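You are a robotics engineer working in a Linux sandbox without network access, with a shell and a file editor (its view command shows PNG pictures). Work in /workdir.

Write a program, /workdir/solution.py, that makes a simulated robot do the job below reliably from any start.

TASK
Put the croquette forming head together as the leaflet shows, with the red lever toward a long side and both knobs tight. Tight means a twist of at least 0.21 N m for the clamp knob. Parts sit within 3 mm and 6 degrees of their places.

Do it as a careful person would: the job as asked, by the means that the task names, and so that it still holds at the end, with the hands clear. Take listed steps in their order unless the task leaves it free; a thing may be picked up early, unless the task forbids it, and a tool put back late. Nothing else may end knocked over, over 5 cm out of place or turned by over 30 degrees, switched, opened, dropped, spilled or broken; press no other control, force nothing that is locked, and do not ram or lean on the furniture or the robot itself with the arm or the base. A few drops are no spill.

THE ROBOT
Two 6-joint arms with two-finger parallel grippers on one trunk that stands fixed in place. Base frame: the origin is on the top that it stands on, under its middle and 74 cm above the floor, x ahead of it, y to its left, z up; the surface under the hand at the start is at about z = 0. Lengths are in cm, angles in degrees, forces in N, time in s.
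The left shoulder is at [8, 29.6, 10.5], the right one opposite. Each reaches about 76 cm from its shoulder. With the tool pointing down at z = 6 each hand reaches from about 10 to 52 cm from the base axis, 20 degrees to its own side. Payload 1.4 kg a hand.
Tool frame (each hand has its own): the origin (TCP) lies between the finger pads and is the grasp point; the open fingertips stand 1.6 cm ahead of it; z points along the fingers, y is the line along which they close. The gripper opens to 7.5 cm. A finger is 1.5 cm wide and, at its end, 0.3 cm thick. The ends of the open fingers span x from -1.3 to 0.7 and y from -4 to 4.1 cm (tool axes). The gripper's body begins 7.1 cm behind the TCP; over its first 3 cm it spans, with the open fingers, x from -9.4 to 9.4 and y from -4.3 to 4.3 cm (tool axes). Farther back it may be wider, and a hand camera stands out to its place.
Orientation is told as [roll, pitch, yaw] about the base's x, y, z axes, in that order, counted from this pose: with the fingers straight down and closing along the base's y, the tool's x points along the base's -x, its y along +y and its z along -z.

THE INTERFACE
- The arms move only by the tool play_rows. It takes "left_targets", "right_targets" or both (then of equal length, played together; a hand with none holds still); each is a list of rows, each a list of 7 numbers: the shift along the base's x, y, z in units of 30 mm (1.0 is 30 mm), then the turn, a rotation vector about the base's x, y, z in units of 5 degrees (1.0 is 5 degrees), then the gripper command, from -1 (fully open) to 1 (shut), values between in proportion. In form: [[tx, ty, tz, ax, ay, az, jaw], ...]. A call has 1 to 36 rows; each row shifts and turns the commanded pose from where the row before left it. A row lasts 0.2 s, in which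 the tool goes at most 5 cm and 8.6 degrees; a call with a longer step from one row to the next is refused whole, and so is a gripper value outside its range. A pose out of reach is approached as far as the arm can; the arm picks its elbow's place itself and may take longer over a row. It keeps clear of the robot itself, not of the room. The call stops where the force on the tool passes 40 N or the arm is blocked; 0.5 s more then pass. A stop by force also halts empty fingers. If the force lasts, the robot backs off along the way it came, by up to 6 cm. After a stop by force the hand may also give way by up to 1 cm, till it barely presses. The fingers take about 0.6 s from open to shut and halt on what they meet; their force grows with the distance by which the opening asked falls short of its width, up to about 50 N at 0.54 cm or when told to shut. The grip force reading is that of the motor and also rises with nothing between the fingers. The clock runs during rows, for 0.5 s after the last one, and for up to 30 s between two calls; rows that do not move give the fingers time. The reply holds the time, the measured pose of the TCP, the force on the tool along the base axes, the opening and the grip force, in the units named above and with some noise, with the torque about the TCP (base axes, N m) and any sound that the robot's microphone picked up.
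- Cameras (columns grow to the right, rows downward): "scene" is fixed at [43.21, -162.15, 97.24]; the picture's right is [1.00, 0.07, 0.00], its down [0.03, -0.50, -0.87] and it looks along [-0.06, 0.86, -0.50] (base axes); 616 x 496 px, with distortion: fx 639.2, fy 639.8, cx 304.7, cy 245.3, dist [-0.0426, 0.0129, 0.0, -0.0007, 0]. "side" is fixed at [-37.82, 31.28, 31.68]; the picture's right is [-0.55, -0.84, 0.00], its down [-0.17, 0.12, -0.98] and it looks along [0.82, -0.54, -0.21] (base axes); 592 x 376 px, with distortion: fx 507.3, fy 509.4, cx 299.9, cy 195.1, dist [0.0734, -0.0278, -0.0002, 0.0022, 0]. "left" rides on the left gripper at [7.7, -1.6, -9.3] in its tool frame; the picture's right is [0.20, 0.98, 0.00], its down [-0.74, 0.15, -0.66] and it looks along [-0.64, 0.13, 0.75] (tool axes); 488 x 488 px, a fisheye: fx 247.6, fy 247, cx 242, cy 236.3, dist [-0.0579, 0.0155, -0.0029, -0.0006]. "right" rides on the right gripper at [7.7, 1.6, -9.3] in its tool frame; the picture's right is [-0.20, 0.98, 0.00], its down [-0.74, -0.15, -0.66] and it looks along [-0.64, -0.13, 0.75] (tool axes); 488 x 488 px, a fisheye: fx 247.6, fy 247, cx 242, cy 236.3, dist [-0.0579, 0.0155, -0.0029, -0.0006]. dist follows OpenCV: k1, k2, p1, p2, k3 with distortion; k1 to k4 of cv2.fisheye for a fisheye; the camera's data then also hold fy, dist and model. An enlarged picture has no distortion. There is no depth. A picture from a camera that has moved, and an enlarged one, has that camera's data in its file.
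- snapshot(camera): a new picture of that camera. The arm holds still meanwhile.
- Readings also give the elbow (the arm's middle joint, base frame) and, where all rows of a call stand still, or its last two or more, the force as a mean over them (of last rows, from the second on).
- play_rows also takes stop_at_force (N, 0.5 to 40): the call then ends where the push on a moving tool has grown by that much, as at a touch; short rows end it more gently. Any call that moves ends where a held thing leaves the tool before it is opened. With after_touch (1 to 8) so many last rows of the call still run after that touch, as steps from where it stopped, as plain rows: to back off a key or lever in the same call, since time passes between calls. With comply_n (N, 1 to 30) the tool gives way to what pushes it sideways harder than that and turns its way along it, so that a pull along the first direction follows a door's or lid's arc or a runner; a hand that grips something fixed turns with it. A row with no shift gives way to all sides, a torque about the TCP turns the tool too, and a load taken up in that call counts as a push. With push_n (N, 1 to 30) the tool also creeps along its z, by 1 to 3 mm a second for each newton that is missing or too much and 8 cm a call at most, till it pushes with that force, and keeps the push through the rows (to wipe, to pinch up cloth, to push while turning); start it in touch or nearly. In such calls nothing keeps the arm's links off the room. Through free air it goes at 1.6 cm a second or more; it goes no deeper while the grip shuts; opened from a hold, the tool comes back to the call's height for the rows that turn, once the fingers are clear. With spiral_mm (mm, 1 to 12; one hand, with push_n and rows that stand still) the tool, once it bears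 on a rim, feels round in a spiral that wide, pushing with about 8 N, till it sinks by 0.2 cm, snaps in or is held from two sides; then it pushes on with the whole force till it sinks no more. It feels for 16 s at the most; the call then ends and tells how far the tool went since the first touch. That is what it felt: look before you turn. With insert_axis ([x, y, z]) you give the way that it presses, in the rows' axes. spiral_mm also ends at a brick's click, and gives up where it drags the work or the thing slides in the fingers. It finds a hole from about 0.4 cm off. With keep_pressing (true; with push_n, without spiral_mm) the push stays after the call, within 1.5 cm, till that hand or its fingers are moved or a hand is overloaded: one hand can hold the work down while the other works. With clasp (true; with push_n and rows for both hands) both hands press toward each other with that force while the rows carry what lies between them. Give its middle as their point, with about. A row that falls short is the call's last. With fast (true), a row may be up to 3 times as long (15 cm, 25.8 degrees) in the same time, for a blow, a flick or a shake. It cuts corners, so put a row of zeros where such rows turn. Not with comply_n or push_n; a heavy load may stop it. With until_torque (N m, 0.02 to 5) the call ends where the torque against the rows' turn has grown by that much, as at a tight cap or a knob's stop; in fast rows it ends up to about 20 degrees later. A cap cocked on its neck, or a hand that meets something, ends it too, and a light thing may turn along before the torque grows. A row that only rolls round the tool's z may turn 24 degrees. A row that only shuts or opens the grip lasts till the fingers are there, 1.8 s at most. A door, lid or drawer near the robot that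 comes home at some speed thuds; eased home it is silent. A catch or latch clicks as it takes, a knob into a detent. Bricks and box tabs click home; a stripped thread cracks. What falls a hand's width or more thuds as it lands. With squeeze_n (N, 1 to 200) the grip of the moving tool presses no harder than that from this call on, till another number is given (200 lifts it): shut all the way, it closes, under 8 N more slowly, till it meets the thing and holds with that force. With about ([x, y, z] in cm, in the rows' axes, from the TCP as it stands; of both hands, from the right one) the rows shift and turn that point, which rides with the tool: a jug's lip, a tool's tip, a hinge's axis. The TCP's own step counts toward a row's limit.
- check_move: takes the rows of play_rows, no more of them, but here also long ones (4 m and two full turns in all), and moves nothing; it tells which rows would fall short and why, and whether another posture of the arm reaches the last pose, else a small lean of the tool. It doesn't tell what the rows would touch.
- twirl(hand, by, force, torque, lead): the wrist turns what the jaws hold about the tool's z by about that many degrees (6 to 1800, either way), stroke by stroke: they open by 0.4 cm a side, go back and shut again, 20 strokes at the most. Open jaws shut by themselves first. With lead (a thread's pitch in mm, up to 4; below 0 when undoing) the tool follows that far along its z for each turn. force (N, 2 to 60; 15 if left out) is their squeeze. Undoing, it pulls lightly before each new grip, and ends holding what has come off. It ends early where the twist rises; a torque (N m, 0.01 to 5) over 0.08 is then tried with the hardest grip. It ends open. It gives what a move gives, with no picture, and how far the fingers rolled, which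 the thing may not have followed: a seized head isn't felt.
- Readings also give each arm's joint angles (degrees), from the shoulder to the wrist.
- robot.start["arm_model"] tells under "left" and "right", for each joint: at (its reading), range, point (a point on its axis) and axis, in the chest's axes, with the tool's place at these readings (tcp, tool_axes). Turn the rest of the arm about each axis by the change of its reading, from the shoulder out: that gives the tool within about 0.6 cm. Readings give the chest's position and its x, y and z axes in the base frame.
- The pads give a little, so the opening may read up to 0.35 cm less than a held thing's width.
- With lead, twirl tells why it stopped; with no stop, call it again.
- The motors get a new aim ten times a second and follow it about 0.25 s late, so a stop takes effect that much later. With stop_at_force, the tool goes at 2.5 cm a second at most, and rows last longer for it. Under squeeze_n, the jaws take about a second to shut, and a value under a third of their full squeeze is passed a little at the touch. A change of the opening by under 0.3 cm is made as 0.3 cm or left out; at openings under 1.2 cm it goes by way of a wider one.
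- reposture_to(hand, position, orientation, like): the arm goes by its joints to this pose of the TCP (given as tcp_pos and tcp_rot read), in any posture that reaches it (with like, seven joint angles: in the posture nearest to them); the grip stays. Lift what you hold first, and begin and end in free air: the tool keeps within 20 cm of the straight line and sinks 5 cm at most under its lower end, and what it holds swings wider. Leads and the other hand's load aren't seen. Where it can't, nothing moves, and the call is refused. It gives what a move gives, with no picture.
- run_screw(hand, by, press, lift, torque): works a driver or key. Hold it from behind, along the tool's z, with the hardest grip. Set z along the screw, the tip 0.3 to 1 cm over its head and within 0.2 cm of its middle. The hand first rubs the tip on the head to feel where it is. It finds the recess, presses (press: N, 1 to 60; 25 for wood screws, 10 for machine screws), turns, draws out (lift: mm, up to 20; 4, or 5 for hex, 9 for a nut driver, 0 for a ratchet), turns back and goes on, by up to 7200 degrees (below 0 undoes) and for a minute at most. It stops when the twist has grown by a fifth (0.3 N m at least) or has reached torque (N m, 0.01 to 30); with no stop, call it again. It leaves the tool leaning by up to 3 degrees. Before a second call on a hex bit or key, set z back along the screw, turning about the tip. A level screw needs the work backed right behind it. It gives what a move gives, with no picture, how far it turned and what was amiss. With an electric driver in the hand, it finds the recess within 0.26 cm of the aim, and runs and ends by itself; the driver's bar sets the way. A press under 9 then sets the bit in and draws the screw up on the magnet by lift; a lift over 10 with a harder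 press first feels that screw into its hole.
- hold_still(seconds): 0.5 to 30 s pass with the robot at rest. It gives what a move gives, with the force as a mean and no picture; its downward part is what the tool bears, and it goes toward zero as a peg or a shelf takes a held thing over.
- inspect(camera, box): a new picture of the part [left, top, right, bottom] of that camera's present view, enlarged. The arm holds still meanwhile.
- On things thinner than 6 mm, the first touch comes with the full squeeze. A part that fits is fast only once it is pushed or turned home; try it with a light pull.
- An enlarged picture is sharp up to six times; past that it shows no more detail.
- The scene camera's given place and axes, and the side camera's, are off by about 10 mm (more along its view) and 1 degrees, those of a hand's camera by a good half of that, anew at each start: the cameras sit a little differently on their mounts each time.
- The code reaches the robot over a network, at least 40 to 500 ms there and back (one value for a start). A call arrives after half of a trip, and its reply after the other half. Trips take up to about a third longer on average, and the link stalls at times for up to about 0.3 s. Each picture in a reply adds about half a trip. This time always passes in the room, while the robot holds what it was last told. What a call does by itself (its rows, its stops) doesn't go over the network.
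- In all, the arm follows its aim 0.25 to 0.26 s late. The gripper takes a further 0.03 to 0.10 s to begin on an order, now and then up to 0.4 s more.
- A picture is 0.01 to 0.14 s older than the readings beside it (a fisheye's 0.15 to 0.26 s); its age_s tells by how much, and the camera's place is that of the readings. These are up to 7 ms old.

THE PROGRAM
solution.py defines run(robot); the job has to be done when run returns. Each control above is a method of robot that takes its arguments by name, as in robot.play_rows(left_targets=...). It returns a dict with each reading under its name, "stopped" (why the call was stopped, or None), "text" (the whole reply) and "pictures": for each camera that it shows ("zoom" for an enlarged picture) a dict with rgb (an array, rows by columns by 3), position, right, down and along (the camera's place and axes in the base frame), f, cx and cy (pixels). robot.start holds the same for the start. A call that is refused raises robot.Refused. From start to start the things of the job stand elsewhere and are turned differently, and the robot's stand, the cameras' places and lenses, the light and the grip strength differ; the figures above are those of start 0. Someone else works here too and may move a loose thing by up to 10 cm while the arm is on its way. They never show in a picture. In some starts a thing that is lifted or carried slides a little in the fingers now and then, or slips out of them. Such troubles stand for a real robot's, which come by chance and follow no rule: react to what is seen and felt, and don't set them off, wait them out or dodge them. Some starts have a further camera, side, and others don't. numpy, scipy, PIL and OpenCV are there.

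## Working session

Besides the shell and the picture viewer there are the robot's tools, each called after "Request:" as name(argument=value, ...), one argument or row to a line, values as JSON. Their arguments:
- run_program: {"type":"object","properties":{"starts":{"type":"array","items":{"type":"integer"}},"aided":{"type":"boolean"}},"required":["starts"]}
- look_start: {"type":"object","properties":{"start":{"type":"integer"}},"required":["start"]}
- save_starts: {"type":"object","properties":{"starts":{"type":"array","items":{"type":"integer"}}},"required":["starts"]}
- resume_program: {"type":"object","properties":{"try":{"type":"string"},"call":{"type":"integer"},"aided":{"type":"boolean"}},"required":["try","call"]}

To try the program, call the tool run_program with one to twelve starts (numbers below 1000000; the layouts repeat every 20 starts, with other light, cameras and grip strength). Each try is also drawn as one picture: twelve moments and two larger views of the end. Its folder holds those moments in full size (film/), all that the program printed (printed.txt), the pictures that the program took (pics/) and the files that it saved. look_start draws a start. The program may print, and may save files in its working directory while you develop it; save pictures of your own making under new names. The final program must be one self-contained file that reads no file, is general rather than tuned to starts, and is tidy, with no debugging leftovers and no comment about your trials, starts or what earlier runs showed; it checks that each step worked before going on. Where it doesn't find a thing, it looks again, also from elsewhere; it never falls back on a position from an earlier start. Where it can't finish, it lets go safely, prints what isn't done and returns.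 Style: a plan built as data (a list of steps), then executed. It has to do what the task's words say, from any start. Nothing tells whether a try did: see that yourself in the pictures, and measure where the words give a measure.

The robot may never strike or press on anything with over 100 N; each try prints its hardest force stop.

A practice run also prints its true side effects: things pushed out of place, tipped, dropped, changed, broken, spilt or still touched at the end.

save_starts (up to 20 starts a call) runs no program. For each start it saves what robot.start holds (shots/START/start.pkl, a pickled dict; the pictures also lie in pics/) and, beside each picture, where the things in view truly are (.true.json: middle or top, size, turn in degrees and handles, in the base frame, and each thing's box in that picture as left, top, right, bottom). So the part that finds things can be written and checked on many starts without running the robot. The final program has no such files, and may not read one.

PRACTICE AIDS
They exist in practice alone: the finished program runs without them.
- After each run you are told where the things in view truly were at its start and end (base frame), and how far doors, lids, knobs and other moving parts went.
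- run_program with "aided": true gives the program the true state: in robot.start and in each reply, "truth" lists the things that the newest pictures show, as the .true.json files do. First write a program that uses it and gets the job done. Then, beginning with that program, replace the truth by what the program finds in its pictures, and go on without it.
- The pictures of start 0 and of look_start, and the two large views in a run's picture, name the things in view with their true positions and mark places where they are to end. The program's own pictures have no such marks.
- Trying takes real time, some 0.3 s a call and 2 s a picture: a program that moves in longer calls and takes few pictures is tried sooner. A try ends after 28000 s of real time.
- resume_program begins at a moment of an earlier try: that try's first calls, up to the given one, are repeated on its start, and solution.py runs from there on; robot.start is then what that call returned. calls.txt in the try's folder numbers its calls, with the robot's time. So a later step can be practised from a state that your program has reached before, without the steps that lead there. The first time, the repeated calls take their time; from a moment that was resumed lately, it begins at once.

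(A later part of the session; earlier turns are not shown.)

```bash
cd /workdir && cat src/see.py src/find.py
```

```text
# ---------------------------------------------------------------- pictures and edge fitting

class View:
    """A picture with its lens; T is where its camera is believed to be."""

    def __init__(self, picture):
        self.rgb = np.ascontiguousarray(picture["rgb"])
        self.f, self.cx, self.cy = picture["f"], picture["cx"], picture["cy"]
        self.fy = picture.get("fy", self.f)
        self.fisheye = picture["dist"] if picture.get("model") == "fisheye" else None
        axes = np.array([picture["right"], picture["down"], picture["along"]]).T
        self.read = pose(nearest_rotation(axes), picture["position"])
        self.T = self.read
        self.image = cv2.GaussianBlur(((self.rgb.astype(np.float32) + 8) / 128) ** GAMMA, (0, 0), 0.7)
        self.hidden, self.fields = [], {}

    def project(self, P):
        """Pixels of points given in the camera's frame."""
        x, y, z = P[..., 0], P[..., 1], P[..., 2]
        if self.fisheye is None:
            s = 1 / np.maximum(z, 1e-3)
        else:
            r = np.hypot(x, y) + 1e-9
            a = np.arctan2(r, z)
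            b, k = np.minimum(a, 1.3) ** 2, self.fisheye
            s = a * (1 + b * (k[0] + b * (k[1] + b * (k[2] + b * k[3])))) / r
        return np.stack([self.cx + self.f * s * x, self.cy + self.fy * s * y], -1)

    def shows(self, uv, rim=4):
        h, w = self.rgb.shape[:2]
        ok = (uv[..., 0] > rim) & (uv[..., 1] > rim) & (uv[..., 0] < w - 1 - rim) & (uv[..., 1] < h - 1 - rim)
        if self.fisheye is not None:
            ok &= np.hypot(uv[..., 0] - self.cx, uv[..., 1] - self.cy) < 1.04 * self.f - rim
        return ok

    def clear(self, P, grow=0.12):
        """Which points (camera frame) are in the picture and not behind what the hand brings along."""
        ok = self.shows(self.project(P)) & (P[:, 2] > 0)
        for shape, B in self.hidden:
            back = inv(B)
            ok[ok] = ~shape.blocks(apply(back, P[ok]), back[:3, 3], grow)
        return ok

    def directions(self, blur):
        if blur not in self.fields:
            self.fields[blur] = edge_directions(128 * self.image ** (0.5 / GAMMA), blur)
        return self.fields[blur]

    def sample(self, uv, image=None):
        uv = uv.astype(np.float32)
        return cv2.remap(self.image if image is None else image, uv[..., 0], uv[..., 1],
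                         cv2.INTER_LINEAR, borderMode=cv2.BORDER_REPLICATE)


class Edges:
    """The edge points that bodies [(shape, pose in the frame X)] show, X being given in the camera's frame."""

    def __init__(self, view, bodies, X, others=(), most=700):
        P, T = [], []
        for k, (shape, B) in enumerate(bodies):
            p, t = shape.edges(inv(X @ B)[:3, 3])
            P.append(apply(B, p))
            T.append(t @ B[:3, :3].T)
        P, T = np.vstack(P), np.vstack(T)
        index = np.nonzero(view.clear(apply(X, P)))[0]
        blockers = [(s, X @ B, -0.035) for s, B in bodies] + [(s, B, 0.12) for s, B in others]
        for shape, B, grow in blockers:
            back = inv(B)
            index = index[~shape.blocks(apply(back @ X, P[index]), back[:3, 3], grow)]
        if len(index) > most:
            index = index[np.linspace(0, len(index) - 1, most).astype(int)]
        self.view, self.index, self.P, self.T = view, index, P[index], T[index]

    def seen(self, X):
        """Pixels, unit normals, and the normal shift per nudge of X."""
        P, T = apply(X, self.P), self.T @ X[:3, :3].T
        uv = self.view.project(P)
        along = unit(self.view.project(P + 0.01 * T) - uv)
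        normal = np.c_[-along[:, 1], along[:, 0]]
        m = unit(np.cross(P, T))
        gain = ((self.view.project(P + 0.01 * m) - uv) * normal).sum(1) / 0.01
        m = (m * gain[:, None]) @ X[:3, :3]
        return uv, normal, np.c_[m, np.cross(self.P, m)]

    def peaks(self, uv, normal, reach):
        """Offsets (pixels) and weights of the edges found along each normal."""
        line = uv[:, None] + np.arange(-reach - 2, reach + 3)[None, :, None] * normal[:, None]
        along = np.c_[normal[:, 1], -normal[:, 0]][:, None]
        rows = [self.view.sample(line + s * along) for s in (-1.5, 0, 1.5)]
        mean = sum(rows) / 3
        g = np.linalg.norm(mean[:, 2:] - mean[:, :-2], axis=2) / 2
        a, b, c = g[:, :-2], g[:, 1:-1], g[:, 2:]
        offset = np.arange(-reach, reach + 1) + np.clip(0.5 * (a - c) / np.minimum(a - 2 * b + c, -1e-9), -0.5, 0.5)
        sideways = np.linalg.norm(rows[2] - rows[0], axis=2)[:, 2:-2] / 3
        strength = np.maximum(b - sideways, 0) * ((b >= a) & (b > c)) / mean[:, 2:-2].mean(2) ** (1 - 0.5 / GAMMA)
        strength *= 64 / GAMMA
        return offset, strength ** 2 / (strength ** 2 + EDGE_LEVEL ** 2)


GAMMA = 2.0
EDGE_LEVEL = 5.0
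Fit = namedtuple("Fit", "X info share count")


def fit_edges(view, bodies, X, spread, others=(), reach=10, prior=None):
    """Refine the pose X (in the camera's frame); spread is the prior's standard deviation per nudge."""
    prior = X if prior is None else prior
    spread = np.asarray(spread, float)
    stiff = np.diag(1 / spread ** 2) if spread.ndim == 1 else np.linalg.inv(spread)
    info, share, count = np.zeros((6, 6)), 0.0, 0
    widths = [w for w in (reach / 2.0, reach / 4.0) if w > 1.6] + [1.5, 1.0]
    for stage, width in enumerate(widths):
        if stage in (0, len(widths) - 2):
            edges = Edges(view, bodies, X, others)
        count = len(edges.P)
        if count < 12:
            return Fit(X, np.zeros((6, 6)), 0.0, count)
        uv, normal, J = edges.seen(X)
        offset, strength = edges.peaks(uv, normal, int(2.5 * width + 2))
        d, pull = np.zeros(6), gap(X, prior)
        for _ in range(6):
            miss = offset - (J @ d)[:, None]
            w = strength * np.exp(-0.5 * (miss / width) ** 2)
            w /= w.sum(1, keepdims=True) + 0.15
            weight = w.sum(1)
            info = (J.T * weight) @ J / (EDGE_NOISE * width) ** 2
            d = np.linalg.solve(info + stiff, J.T @ (w * offset).sum(1) / (EDGE_NOISE * width) ** 2 + stiff @ pull)
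        X, share = nudge(X, d), weight.mean()
    return Fit(X, info, share, count)


EDGE_NOISE = 2.0


def best_shift(view, bodies, X, grid, others=(), blur=2.0):
    """Of the poses nudge(X, d) for d in grid, the one whose edges agree best with the picture."""
    edges = Edges(view, bodies, X, others, most=260)
    if len(edges.P) < 12:
        return X, 0.0
    field = view.directions(blur)
    uv, normal, _ = edges.seen(X)
    kind = direction_index(normal)
    P = edges.P + grid[:, None, :3] + np.cross(grid[:, None, 3:], edges.P)
    at = np.round(view.project(apply(X, P))).astype(int)
    h, w = field.shape[1:]
    score = field[kind, np.clip(at[..., 1], 0, h - 1), np.clip(at[..., 0], 0, w - 1)].mean(1)
    return nudge(X, grid[np.argmax(score)]), float(score.max())


def direction_index(normal):
    return np.round(np.arctan2(normal[:, 1], normal[:, 0]) / np.pi * 8).astype(int) % 8


def edge_directions(image, blur):
    """For eight directions, how much each pixel lies on an edge with that normal (0 to 1)."""
    gx, gy = cv2.Sobel(image, cv2.CV_32F, 1, 0, scale=0.125), cv2.Sobel(image, cv2.CV_32F, 0, 1, scale=0.125)
    xx, xy, yy = (cv2.GaussianBlur((a * b).sum(2), (0, 0), 0.8) for a, b in ((gx, gx), (gx, gy), (gy, gy)))
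    power = np.hypot(xx - yy, 2 * xy)
    angle = np.arctan2(2 * xy, xx - yy)
    level = power / (power + EDGE_LEVEL ** 2)
    layers = []
    for k in range(8):
        layer = level * np.maximum(np.cos(angle - k * np.pi / 4), 0) ** 2
        size = 2 * int(blur / 2) + 1
        layer = cv2.GaussianBlur(cv2.dilate(layer.astype(np.float32), np.ones((size, size))), (0, 0), blur / 2)
        layer[[0, -1]] = layer[:, [0, -1]] = 0
        layers.append(layer)
    return np.array(layers)


def lattice(*spans):
    """All nudges on a grid; each span is (half width, step) or None."""
    axes = [np.arange(-round(s[0] / s[1]), round(s[0] / s[1]) + 1) * s[1] if s else [0.0] for s in spans]
    return np.stack(np.meshgrid(*axes, indexing="ij"), -1).reshape(-1, 6)


# ---------------------------------------------------------------- finding things on the table

FACES = {"plate": PLATE_TOP, "ring": RING_TOP, "bridge": BRIDGE_TOP, "jaw": JAW_TOP,
         "nozzle": NOZZLE_TOP, "sleeve": SLEEVE_TOP, "knob": KNOB_TOP, "tube": TUBE_TOP}
PERIODS = {"plate": 180, "ring": 360, "bridge": 180, "jaw": 360}
LYING = np.array([0.6, 0.6, 0.2, 0.008, 0.008, 0.1])


def middle_of(kind):
    """The middle of a part's main body, in its own frame."""
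    return np.array([3.5, 0.9, 0.0]) if kind == "jaw" else np.zeros(3)


def about_middle(kind, T):
    """A part as a body around its middle, and that middle's pose."""
    shift = pose(p=middle_of(kind))
    return [(SHAPES[kind], inv(shift))], T @ shift


class Overhead:
    """A picture redrawn as the level z would look from straight above."""

    def __init__(self, view, z=1.4, centre=None, half=36.0, cell=0.15, steepest=66):
        self.view, self.z, self.cell, self.eye = view, z, cell, view.T[:3, 3]
        self.corner = (self.eye[:2] if centre is None else centre[:2]) - half
        self.n = 4 * int(half / cell / 2)
        P = self.places(np.stack(np.meshgrid(np.arange(self.n), np.arange(self.n)), -1))
        seen = apply(inv(view.T), P)
        uv = view.project(seen)
        self.image = view.sample(uv)
        clear = view.clear(seen[2::4, 2::4].reshape(-1, 3), 0.2).reshape(self.n // 4, -1)
        self.valid = cv2.resize(clear.astype(np.float32), None, fx=4, fy=4) > 0.9
        self.valid &= unit(self.eye - P)[..., 2] > np.cos(np.radians(steepest))
        self.fields = {}

    def places(self, cells):
        return np.concatenate([self.corner + self.cell * cells, np.full(cells.shape[:-1] + (1,), self.z)], -1)

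    def field(self, blur, stride):
        if (blur, stride) not in self.fields:
            field = edge_directions(128 * self.image ** (0.5 / GAMMA), blur) * self.valid
            self.fields[blur, stride] = np.ascontiguousarray(field[:, ::stride, ::stride], np.float32)
        return self.fields[blur, stride]

    def matches(self, kind, most, least=0.3, slack=0.0):
        """The likeliest poses of an upright part, by the edges of its top face, as (score, pose)."""
        shape, top = SHAPES[kind], FACES[kind]
        on_face = np.nonzero(np.abs(shape.points[:, 2] - top) < 0.03)[0]
        on_face = on_face[np.linspace(0, len(on_face) - 1, 90 if kind in PERIODS else 48).astype(int)]
        points, tangents = shape.points[on_face] - middle_of(kind), shape.tangents[on_face]
        scale = (self.eye[2] - self.z) / (self.eye[2] - top)
        stride = 2 if kind in PERIODS else 1
        field = self.field(2 * stride + round(slack / self.cell), stride)
        yaws = np.arange(0, PERIODS[kind], 7.5 if kind == "jaw" else 4) if kind in PERIODS else [0.0]
        pad, n = int(12 * scale / self.cell / stride), field.shape[1]
        field = np.pad(field, ((0, 0), (pad, pad), (pad, pad)))
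        best, best_yaw = np.zeros((n, n), np.float32), np.zeros((n, n))
        for yaw in yaws:
            R = about_z(yaw)
            at = np.round(points @ R.T * scale / self.cell / stride).astype(int) + pad
            normal = tangents @ (about_z(90) @ R).T
            total = np.zeros((n, n), np.float32)
            for k, (x, y, _) in zip(direction_index(normal), at):
                total += field[k, y:y + n, x:x + n]
            best_yaw[total > best] = yaw
            best = np.maximum(best, total)
        best /= len(points)
        found = []
        while len(found) < most and best.max() > least:
            y, x = np.unravel_index(best.argmax(), best.shape)
            p = self.eye + (self.places(stride * np.array([x, y])) - self.eye) / scale
            found.append((float(best[y, x]), flat(p[0], p[1], best_yaw[y, x]) @ pose(p=-middle_of(kind))))
            cv2.circle(best, (int(x), int(y)), int(1.2 / self.cell / stride), 0, -1)
        return found


def fit_part(view, kind, T, spread=LYING, others=(), reach=6):
    """Refine a part's pose T (base frame) in one picture."""
    bodies, middle = about_middle(kind, T)
    eye = inv(view.T)
    fit = fit_edges(view, bodies, eye @ middle, spread, [(s, eye @ B) for s, B in others], reach)
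    return fit._replace(X=view.T @ fit.X @ bodies[0][1])


def vote(views, shape, poses, blur):
    """How well the shape's edges agree with all the pictures, for each of the poses."""
    pick = np.linspace(0, len(shape.points) - 1, 110).astype(int)
    ends = np.r_[shape.points[pick], shape.points[pick] + 0.2 * shape.tangents[pick]]
    scores = np.zeros(len(poses))
    for view in views:
        field = view.directions(blur) - view.directions(blur).mean(0)
        X = inv(view.T) @ poses
        uv = view.project((ends @ X[:, :3, :3].transpose(0, 2, 1) + X[:, None, :3, 3]).astype(np.float32))
        uv, ahead = uv[:, :len(pick)], uv[:, len(pick):]
        kind = (direction_index((ahead - uv).reshape(-1, 2)).reshape(len(poses), -1) + 4) % 8
        at = np.clip(uv + 0.5, 0, len(field[0]) - 1).astype(int)
        scores += (field[kind, at[..., 1], at[..., 0]] * view.shows(uv, 12)).mean(1)
    return scores


def find_leaflet(views, base):
    """The pose of the leaflet, which stands facing the arm's base, and the votes for it."""
    shape, rough = SHAPES["leaflet"], []
    offsets = np.array([flat(x, y) for x in np.arange(-36, 37, 2.0) for y in np.arange(36, 76, 1.5)])
    for yaw in np.arange(-110, 11, 3.0):
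        poses = flat(base[0], base[1], yaw) @ offsets
        scores = vote(views, shape, poses, 8)
        rough.append((scores.max(), poses[scores.argmax()]))
    around = np.array([flat(d[0], d[1], d[5]) for d in lattice((2.4, 0.4), (1.6, 0.4), None, None, None, (3, 0.75))])
    poses = np.vstack([T @ around for _, T in sorted(rough, key=lambda r: -r[0])[:5]])
    scores = vote(views, shape, poses, 3)
    return poses[scores.argmax()], scores.max()
```

```bash
cd /workdir && cat src/arm.py src/bench.py src/grasp.py src/plan.py
```

```text
# ---------------------------------------------------------------- the arm

class Trouble(Exception):
    """A step did not go as it should."""


class Halted(Trouble):
    """The robot ended a move early."""


class Relief:
    """The height of whatever stands on the table, cell by cell."""

    CELL, CORNER, SIZE = 0.25, np.array([-30.0, -90.0]), (580, 520)

    def __init__(self, bodies, floor=0.0):
        self.heights, self.grown = np.full(self.SIZE, floor, np.float32), {}
        tiers = [apply(T, np.c_[outline, np.full(len(outline), z)])
                 for shape, T in bodies for slab in shape.slabs for z, outline in slab.tiers()]
        for tier in sorted(tiers, key=lambda t: t[:, 2].max()):
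            cells = np.round((tier[:, :2] - self.CORNER) / self.CELL * 16).astype(np.int32)
            cv2.fillPoly(self.heights, [cells], max(float(tier[:, 2].max()), floor), shift=4)

    def under(self, P, margin):
        """The greatest height within the margin around each point."""
        if margin not in self.grown:
            size = 2 * round(margin / self.CELL) + 1
            self.grown[margin] = cv2.dilate(self.heights, cv2.getStructuringElement(cv2.MORPH_ELLIPSE, (size, size)))
        ij = np.clip(((P[:, :2] - self.CORNER) / self.CELL + 0.5).astype(int), 0, np.array(self.SIZE[::-1]) - 1)
        return self.grown[margin][ij[:, 1], ij[:, 0]]

    def clearance(self, P, margin):
        return float((P[:, 2] - self.under(P, margin)).min())


def read_pose(reply, side):
    turned = Rotation.from_euler("xyz", reply[side + "_tcp_rot"], degrees=True).as_matrix()
    return pose(turned @ DOWN_AXES, reply[side + "_tcp_pos"])


def rows_along(poses, jaw):
    return [[*map(float, np.r_[(B[:3, 3] - A[:3, 3]) / 3, np.degrees(turn_of(B[:3, :3] @ A[:3, :3].T)) / 5, jaw])]
            for A, B in zip(poses[:-1], poses[1:])]


def between(A, B, t):
    return pose(turn(t * turn_of(B[:3, :3] @ A[:3, :3].T)) @ A[:3, :3], A[:3, 3] + t * (B[:3, 3] - A[:3, 3]))


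def paced(poses, speed):
    """The path through the poses as one pose per row, eased at both ends; speed is in cm per row."""
    steps = [max(np.linalg.norm(B[:3, 3] - A[:3, 3]) / speed, np.linalg.norm(gap(A, B)[3:]) / np.radians(7.0))
             for A, B in zip(poses[:-1], poses[1:])]
    ends = np.r_[0, np.cumsum(steps)]
    if ends[-1] < 1e-6:
        return poses[-1:]
    n = int(np.ceil(ends[-1] + 1.2))
    shares = np.minimum(1.0, 0.4 * np.minimum(np.arange(n) + 1, n - np.arange(n)))
    places = np.interp(np.cumsum(shares) / shares.sum() * ends[-1], ends, np.arange(len(ends)))
    legs = np.minimum(places.astype(int), len(poses) - 2)
    return [between(poses[i], poses[i + 1], at - i) for i, at in zip(legs, places)]


class Arm:
    """The right arm with its camera. Poses are true ones: the readings, corrected by the joints' offsets."""

    SHAKE = np.radians([1.0, 1.0, -1.0, 1.0, 1.0, 1.0])
    HEADROOM, ELBOWROOM = 3.2, 2.0

    def __init__(self, robot):
        self.robot, self.reply = robot, robot.start
        self.chain = Chain(robot.start, "right")
        self.aim = self.read()
        self.lens = View(robot.start["pictures"]["right"])
        self.given_mount = inv(self.aim) @ self.lens.read
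        self.mount, self.offsets = self.given_mount, np.zeros(6)
        self.asked = FULL_OPENING
        self.stands = Relief([(stands_shape(self.chain.base), np.eye(4))])

    def read(self):
        return read_pose(self.reply, "right")

    def true(self, read):
        return self.chain.forward(self.chain.inverse(read) + self.offsets)

    def tool(self):
        return self.true(self.read())

    def goal(self):
        return self.true(self.aim)

    def opening(self):
        return self.reply["right_grip_width"]

    def joints(self, T):
        q = self.chain.inverse(T)
        return None if q is None else q - self.offsets

    def margin(self, T):
        q = self.joints(T)
        return -90.0 if q is None else self.chain.margin(q)

    def polar(self, p):
        """Azimuth and distance of a point from the arm's base."""
        x, y = p[:2] - self.chain.base[:2]
        return np.degrees(np.arctan2(y, x)), np.hypot(x, y)

    def station(self, azimuth, radius, z, lean=0.0, spin=0.0):
        T = tool_pose(self.chain.base + np.r_[polar(radius, azimuth), z], azimuth, lean)
        return T @ pose(about_z(-spin))

    def within_reach(self, T):
        """T, leaned outward as far as it takes to reach it."""
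        across = about_z(self.polar(T[:3, 3])[0])[:, 1]
        for lean in range(0, 40):
            leaned = pose(turn(-np.radians(lean) * across) @ T[:3, :3], T[:3, 3])
            if self.margin(leaned) > 1.5:
                return leaned
        raise Trouble("a pose is out of reach")

    def above(self, T, rise, sway=0.5):
        """T raised, and drawn in toward the arm's base by up to sway times the rise if it cannot be reached else."""
        inward = np.r_[polar(-rise, self.polar(T[:3, 3])[0]), 0]
        for share in np.arange(0, sway + 0.01, 0.1):
            P = pose(T[:3, :3], T[:3, 3] + rise * UP + share * inward)
            if self.margin(P) > 1.5:
                break
        return P

    def play_joints(self, path, **options):
        if any(q is None for q in path):
            raise Trouble("a pose is out of reach")
        poses = [self.aim] + [self.chain.forward(q) for q in path]
        rows = rows_along(poses, np.clip(1 - 2 * self.asked / FULL_OPENING, -1, 1))
        for i in range(0, len(rows), 36):
            try:
                self.reply = self.robot.play_rows(right_targets=rows[i:i + 36], **options)
            except self.robot.Refused as refusal:
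                raise Trouble(f"a move was refused ({refusal})") from None
            self.aim = poses[min(i + 36, len(rows))]
            if self.reply["stopped"]:
                self.aim = self.read()
                raise Halted(f"the arm stopped ({self.reply['stopped']})")

    def play(self, poses, **options):
        self.play_joints([self.joints(T) for T in poses], **options)

    def move(self, T, speed=1.0):
        self.play(paced([self.goal(), T], speed) + [T])

    def grip(self, opening, **options):
        self.asked = opening
        self.play([self.goal()], **options)

    def shake(self, T, size=0.9):
        """Joint angles for a fading shake about T, which takes the friction out of the joints."""
        q = self.joints(T)
        return [q] if q is None else [q + self.SHAKE * s * (-1) ** k for k, s in enumerate(np.linspace(size, 0, 10))]

    def settle(self, T, drop=0.0):
        """Come to rest at T, from drop above it."""
        above = self.above(T, drop)
        path = [self.joints(P) for P in paced([self.goal(), above], 1.0)] + self.shake(above)
        self.play_joints(path + [self.joints(P) for P in paced([above, T, T], 0.3) + [T]])
        self.aim = between(self.aim, self.read(), 0.6)

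    def lower(self, T):
        """Go down to T in stages, each from where the hand has really got to; gives the height still missing."""
        self.move(raised(T, 0.6), 0.6)
        for _ in range(2):
            short = self.tool()[2, 3] - T[2, 3]
            if short > 0.1:
                self.move(raised(self.goal(), -min(short, 0.9)), 0.3)
        return self.tool()[2, 3] - T[2, 3]

    def lift(self, rise):
        self.move(self.within_reach(self.above(self.goal(), rise)), 0.8)

    def twist(self):
        """The torque (N m) that resists a clockwise turn of the hand."""
        return self.reply["right_ft_torque"][2]

    def route(self, stops, relief, points):
        """Poses along the joints' way through the stops, each high enough to clear everything."""
        poses = []
        for a, b in zip(stops[:-1], stops[1:]):
            n = 2 + int(np.degrees(np.abs((b - a) * [2, 1, 1, 1, 1, 0.7]).max()) / 3)
            poses += [self.chain.forward(q + self.offsets) for q in np.linspace(a, b, n)]
        lifts = np.zeros(len(poses))
        for _ in range(3):
            lack = np.array([self.HEADROOM - relief.clearance(apply(T, points), self.ELBOWROOM) for T in poses]).clip(0)
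            apart = np.abs(np.arange(len(lack)) - np.arange(len(lack))[:, None])
            lack = (lack - 0.4 * (apart - 1).clip(0)).max(1)
            lifts += lack
            if lifts.max() > 15:
                return None
            if lack.max() < 0.1:
                break
            try:
                poses = [self.within_reach(raised(T, lift)) for T, lift in zip(poses, lack)]
            except Trouble:
                return None
        return poses if all(self.stands.clearance(apply(T, points), 0.0) > 0 for T in poses) else None

    def travel(self, T, relief, load=np.zeros((0, 3)), speed=3.0):
        """Go up, across and down to T; load holds points on what is carried (tool frame)."""
        points = np.vstack([hand_points(round(max(self.asked, self.opening()), 1)), load])
        a, b = self.joints(self.goal()), self.joints(T)
        if b is None:
            raise Trouble("a pose is out of reach")
        hub = self.joints(self.station(20, 28, 12))[:5]
        for stops in ([a, b], [a, np.r_[hub, a[5]], np.r_[hub, b[5]], b]):
            way = self.route(stops, relief, points)
            if way:
                self.play(paced([self.goal(), way[0]], 1.5) + way[:1] + paced(way, speed) + way[-1:] + paced([way[-1], T], 1.5) + [T])
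                return
        raise Trouble("no clear way")

    def look(self, box=None):
        """A picture from the hand's camera: the whole, or the part box enlarged."""
        if box is None:
            view = View(self.robot.snapshot(camera="right")["pictures"]["right"])
        else:
            view = View(self.robot.inspect(camera="right", box=[int(v) for v in box])["pictures"]["zoom"])
        view.joints, view.opening = self.chain.inverse(self.read()), self.opening()
        return self.place_camera(view)

    def look_at(self, points, least=120):
        """An enlarged picture of the points (base frame), as far as they lie well within the lens's circle."""
        uv = self.lens.project(apply(inv(self.tool() @ self.mount), points))
        centre = np.array([self.lens.cx, self.lens.cy])
        inner = np.linalg.norm(uv - centre, axis=1) < 175
        uv = uv[inner] if inner.any() else centre[None]
        middle, half = (uv.min(0) + uv.max(0)) / 2, max(np.ptp(uv, axis=0).max() + 36, least) / 2
        while np.hypot(*(np.abs(middle - centre) + half)) > 215:
            middle, half = middle + 0.02 * (centre - middle), 0.98 * half
        return self.look(np.r_[middle - half, middle + half])

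    def place_camera(self, view):
        view.tool = self.chain.forward(view.joints + self.offsets)
        view.T = view.tool @ self.mount
        view.hidden = [(gripper_shape(view.opening), inv(self.mount))]
        return view

    def calibrate(self, sightings, fingers, plate):
        """Fit the joints' offsets and the camera's mount to sightings of the plate and of the fingers."""
        def weights(fit, floor):
            return np.linalg.cholesky(np.linalg.inv(np.linalg.inv(fit.info + 1e-3 * np.eye(6)) + np.diag(np.square(floor)))).T

        plate_weights = [weights(fit, [0.12, 0.12, 0.12, 0.004, 0.004, 0.004]) for _, fit in sightings]
        finger_weights = [weights(fit, [0.01, 0.01, 0.01, 0.002, 0.002, 0.002]) for fit in fingers]

        def misses(x):
            mount, placed = nudge(self.given_mount, x[6:12]), plate @ flat(*x[12:])
            parts = [x[:6] / np.radians([1, 3, 3, 3, 3, 3]), x[6:9] / 0.5, x[9:12] / 0.01]
            parts += [W @ gap(fit.X, inv(mount)) for fit, W in zip(fingers, finger_weights)]
            parts += [W @ gap(fit.X, inv(self.chain.forward(q + x[:6]) @ mount) @ placed)
                      for (q, fit), W in zip(sightings, plate_weights)]
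            return np.concatenate(parts)

        x = least_squares(misses, np.zeros(15), loss="soft_l1", f_scale=2.0, x_scale="jac").x
        self.offsets, self.mount = x[:6], nudge(self.given_mount, x[6:12])
        return plate @ flat(*x[12:])


def park_left_arm(robot):
    """Swing the left arm out to its own side, where it is in nobody's way."""
    chain = Chain(robot.start, "left")
    start = read_pose(robot.start, "left")
    x, y, _ = start[:3, 3] - chain.base
    way = [start] + [tool_pose(chain.base + np.r_[polar(17, a), 14], a) for a in np.linspace(np.degrees(np.arctan2(y, x)), 90, 12)]
    robot.play_rows(left_targets=rows_along([start] + paced(way, 2.5), -1.0))


# ---------------------------------------------------------------- what stands on the table

COUNTS = {"plate": 1, "ring": 1, "bridge": 1, "jaw": 6, "nozzle": 1, "knob": 2, "tube": 1, "sleeve": 2}
UNCALIBRATED = np.array([1.5, 1.5, 1.5, 0.08, 0.08, 0.1])
CALIBRATED = np.array([0.5, 0.5, 0.25, 0.012, 0.012, 0.05])
TALLEST_PART = 4.5


class Part:
    """A thing on the table; once it is fitted, seat is its place in the plate's frame."""

    def __init__(self, kind, T):
        self.kind, self.shape, self.T, self.seat = kind, SHAPES[kind], T, None

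    def middle(self):
        return apply(self.T, middle_of(self.kind))

    def points(self):
        return apply(self.T, self.shape.points)


def laid_flat(kind, T):
    middle = apply(T, middle_of(kind))
    return flat(middle[0], middle[1], yaw_of(T)) @ pose(p=-middle_of(kind))


class Bench:
    """The map of the table."""

    def __init__(self, base):
        self.fixtures, self.parts, self.used = [(stands_shape(base), np.eye(4))], [], []

    @property
    def plate(self):
        return self.of("plate")[0]

    def of(self, kind):
        return [p for p in self.parts if p.kind == kind]

    def loose(self, kind):
        return [p for p in self.of(kind) if p.seat is None]

    def missing(self):
        return [kind for kind, count in COUNTS.items() if len(self.of(kind)) < count]

    def bodies(self, *without):
        return self.fixtures + [(p.shape, p.T) for p in self.parts if p not in without]

    def relief(self, *without):
        return Relief(self.bodies(*without))

    def skyline(self, carried):
        """What the hand has to pass over: the known things, and any part that could stand anywhere."""
        return Relief(self.bodies(carried)[1:], TALLEST_PART if self.parts else STUD_TOP - 1.5)

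    def put_plate(self, T):
        for part in self.parts:
            if part.seat is not None:
                part.T = laid_flat("plate", T) @ part.seat

    def add(self, kind, T):
        part = Part(kind, T)
        part.seat = np.eye(4) if kind == "plate" else None
        self.parts.append(part)
        self.used.append(part.points()[::10, :2])
        return part

    def support(self, views, kind, T):
        """How well the pictures agree that such a part stands at T, and its pose in the best of them."""
        votes, bodies = [], self.bodies()
        for view in views:
            distance = np.linalg.norm(apply(T, middle_of(kind)) - view.T[:3, 3])
            if distance < 42:
                fit = fit_part(view, kind, T, others=bodies)
                votes.append((min(1.0, (25 / distance) ** 2) * min(1.0, fit.count / enough_edges(kind)) ** 2, fit))
        if not votes:
            return 0.0, T
        best = max(votes, key=lambda v: v[0] * v[1].share)[1]
        return sum(w * fit.share for w, fit in votes) / (sum(w for w, _ in votes) + 0.12), laid_flat(kind, best.X)

    def detect(self, views):
        """Add those of the missing parts that the pictures show."""
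        overheads = [Overhead(view) for view in views]
        for kind in self.missing():
            relief, candidates = self.relief(), []
            guesses = [m for overhead in overheads for m in overhead.matches(kind, COUNTS[kind] + 4)]
            for _, T in sorted(guesses, key=lambda m: -m[0]):
                if is_free(relief, kind, T) and not any(same_place(kind, T, U) for _, U in candidates):
                    candidates.append(self.support(views, kind, T))
            for support, T in sorted(candidates, key=lambda c: -c[0]):
                if support > LEAST_SUPPORT and kind in self.missing() and is_free(self.relief(), kind, T):
                    self.add(kind, T)


LEAST_SUPPORT = 0.5


def enough_edges(kind):
    return min(450, 0.3 * len(SHAPES[kind].points))


def is_free(relief, kind, T):
    """Whether next to nothing else stands where the part would."""
    inner = middle_of(kind) + 0.8 * (SHAPES[kind].points[::8] - middle_of(kind))
    return np.mean(relief.under(apply(T, inner), 0.0) > 0.1) < 0.1


def same_place(kind, A, B):
    near = np.linalg.norm(apply(A, middle_of(kind)) - apply(B, middle_of(kind))) < 0.8
    return near and (kind not in PERIODS or abs(wrap(yaw_of(A) - yaw_of(B), PERIODS[kind])) < 10)


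# ---------------------------------------------------------------- choosing grasps

# ways: where the fingertips go and how the hand is turned (part frame); twins: turns that leave the part alike;
# rise: how far above its grasp the hand is clear of the part.
Grip = namedtuple("Grip", "ways width twins rise")
ALL_ROUND = range(0, 360, 15)
GRIPS = {
    "jaw": Grip([((PEG[0], PEG[1], 1.6), yaw) for yaw in ALL_ROUND], 1.2, [0], 2.3),
    "ring": Grip([((*polar(3.47, a), 0.03), a + side) for a in range(-45, 226, 15) for side in (90, -90)], 4.2, [0], 1.6),
    "bridge": Grip([((0, 0, 0.12), 0)], 5.5, [0, 180], 1.8),
    "sleeve": Grip([((0, 0, 1.7), 0)], 1.8, ALL_ROUND, 2.4),
    "knob": Grip([((0, 0, 0.6), 0), ((0, 0, 1.0), 0)], 2.9, ALL_ROUND, 2.2),
    "nozzle": Grip([((0, 0, 1.8), 0)], 4.0, ALL_ROUND, 2.5),
    "tube": Grip([((0, 0, 3.3), 0)], 2.4, ALL_ROUND, 2.1),
}
GRIP_POINT = np.array([-0.1, 0.0, FINGER_TIP])
LEANS = (0, 7, 14, 20, 26, 32, 38, 43, 47, 50, -12, -24)
STEEPEST_FITTING = 26
PICK_GAP, RELEASE_GAP = 1.7, 0.8
Grasp = namedtuple("Grasp", "cost part hand target")


def hand_on(way, lean):
    """The tool's pose in the part's frame."""
    point, yaw = way
    slope = np.sin(np.radians(lean))
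    return tool_pose(np.add(point, (*polar(0.5 * max(slope, 0), yaw), 0.45 * abs(slope))), yaw, lean) @ pose(p=-GRIP_POINT)


def awkwardness(arm, relief, T, opening, rise, sway=0.0):
    """A cost for having the hand at T and up to rise above it; infinite where it cannot be."""
    margin = arm.margin(T)
    if margin > 1.5:
        margin = min(margin, arm.margin(arm.above(T, rise, sway)))
    if margin <= 1.5:
        return np.inf
    points = hand_points(round(opening, 1))
    points = apply(T, points) + (0.15 - 0.09 * (np.linalg.norm(points, axis=1) - 3.5).clip(0))[:, None] * UP
    if relief.clearance(points, 0.25) < 0:
        return np.inf
    tight = sum(cost for room, cost in ((0.5, 1.0), (1.0, 0.5), (1.75, 0.25)) if relief.clearance(points, room) < 0)
    q = arm.joints(T)
    return tight + 0.08 * max(0, 12 - margin) + 0.03 * max(0, 35 - np.degrees(q[2])) + 0.3 * q[5] ** 2


def best_grasp(arm, bench, parts, targets, rise, steepest=90, avoid=()):
    """The easiest way to take one of the parts to one of the target poses, or None."""
    kind, best = parts[0].kind, Grasp(np.inf, None, None, None)
    grip = GRIPS[kind]
    reliefs = [bench.relief(part) for part in parts]
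    there = reliefs[0] if len(parts) == 1 else bench.relief()
    for lean in LEANS:
        for way in grip.ways if 0.03 * abs(lean) < best.cost and abs(lean) <= steepest else ():
            hand = hand_on(way, lean)
            turned = [flat(0, 0, twin) @ hand for twin in grip.twins]
            picks = [(awkwardness(arm, relief, part.T @ G, min(FULL_OPENING, grip.width + PICK_GAP), grip.rise, 0.5), part, G)
                     for part, relief in zip(parts, reliefs) for G in turned
                     if not any(np.allclose(part.T @ G, bad, atol=0.4) for bad in avoid)]
            cost, part, G = min(picks, key=lambda p: p[0], default=(np.inf, None, None))
            cost += 0.03 * abs(lean)
            if cost < best.cost:
                for target in targets:
                    for twin, put in zip(grip.twins, turned):
                        total = cost + awkwardness(arm, there, target @ put, grip.width + RELEASE_GAP, rise)
                        if total < best.cost:
                            best = Grasp(total, part, G, target @ put @ inv(G))
    return best if best.part else None


STROKE_STEP, KNOB_OPENING = 10, 4.6


def best_stroke(arm, bench, knob):
    """Poses of the hand about the knob's foot, in clockwise order, for the longest stroke that the arm can make."""
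    foot, relief, best = pose(p=knob.T[:3, 3]), bench.relief(knob), []
    azimuth, _ = arm.polar(knob.middle())
    for lean in (0, 7, 14, 20, 26, 32):
        hands = [hand_on(((0, 0, 0.7), azimuth + a), lean) for a in range(90, -91, -STROKE_STEP)]
        runs = groupby(hands, lambda hand: np.isfinite(awkwardness(arm, relief, raised(foot @ hand, -0.8), KNOB_OPENING, 1.5)))
        longest = max((list(run) for possible, run in runs if possible), key=len, default=[])
        if len(longest) > len(best) + 2:
            best = longest
    if len(best) < 5:
        raise Trouble("the hand cannot turn the knob")
    return best


# ---------------------------------------------------------------- the plan

# seats: where the part may end (plate frame); onto: the parts that guide it; depth: how far it goes down on them;
# bias: how far to one side it starts, to keep off its neighbours.
Fitting = namedtuple("Fitting", "name kind seats onto depth bias", defaults=[(0, 0, 0)])
Screwing = namedtuple("Screwing", "name seat")
JAW_BIASES = [(0, 0, 0)] + [(0.03, 0.06, 0)] * 4 + [(0.07, 0.015, 0)]
JAW_LEVEL = PLATE_TOP + JAW_TOP
BRIDGE_LEVEL = PLATE_TOP + SLEEVE_TOP
KNOB_LEVEL = BRIDGE_LEVEL + BRIDGE_TOP
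THREAD_LEVEL = KNOB_LEVEL + 0.78
NOZZLE_LEVEL = KNOB_LEVEL - SPIGOT
STUDS = (("first", -STUD_X), ("second", STUD_X))
PLAN = [
    *(Fitting(f"jaw {k + 1} on its pin", "jaw", [flat(0, 0, 60 * k, PLATE_TOP)], "plate", JAW_TOP, bias)
      for k, bias in enumerate(JAW_BIASES)),
    Fitting("drive ring over the pegs", "ring", [flat(0, 0, yaw, JAW_LEVEL) for yaw in (0, 180)], "jaw", 1.6),
    *(Fitting(f"{which} sleeve on its stud", "sleeve", [flat(x, 0, 0, PLATE_TOP)], "plate", STUD_TOP - PLATE_TOP) for which, x in STUDS),
    Fitting("bridge on the studs", "bridge", [flat(0, 0, 0, BRIDGE_LEVEL)], "plate", STUD_TOP - BRIDGE_LEVEL),
    *(step for which, x in STUDS for step in (
        Fitting(f"{which} knob on its stud", "knob", [flat(x, 0, 0, THREAD_LEVEL)], "plate", STUD_TOP - THREAD_LEVEL),
        Screwing(f"{which} knob screwed tight", flat(x, 0, 0, KNOB_LEVEL)))),
    Fitting("nozzle in the bridge", "nozzle", [flat(0, 0, 0, NOZZLE_LEVEL)], "bridge", SPIGOT),
    Fitting("filling tube in the nozzle", "tube", [flat(0, 0, 0, NOZZLE_LEVEL + NOZZLE_TOP - SHANK)], "nozzle", SHANK),
]
```

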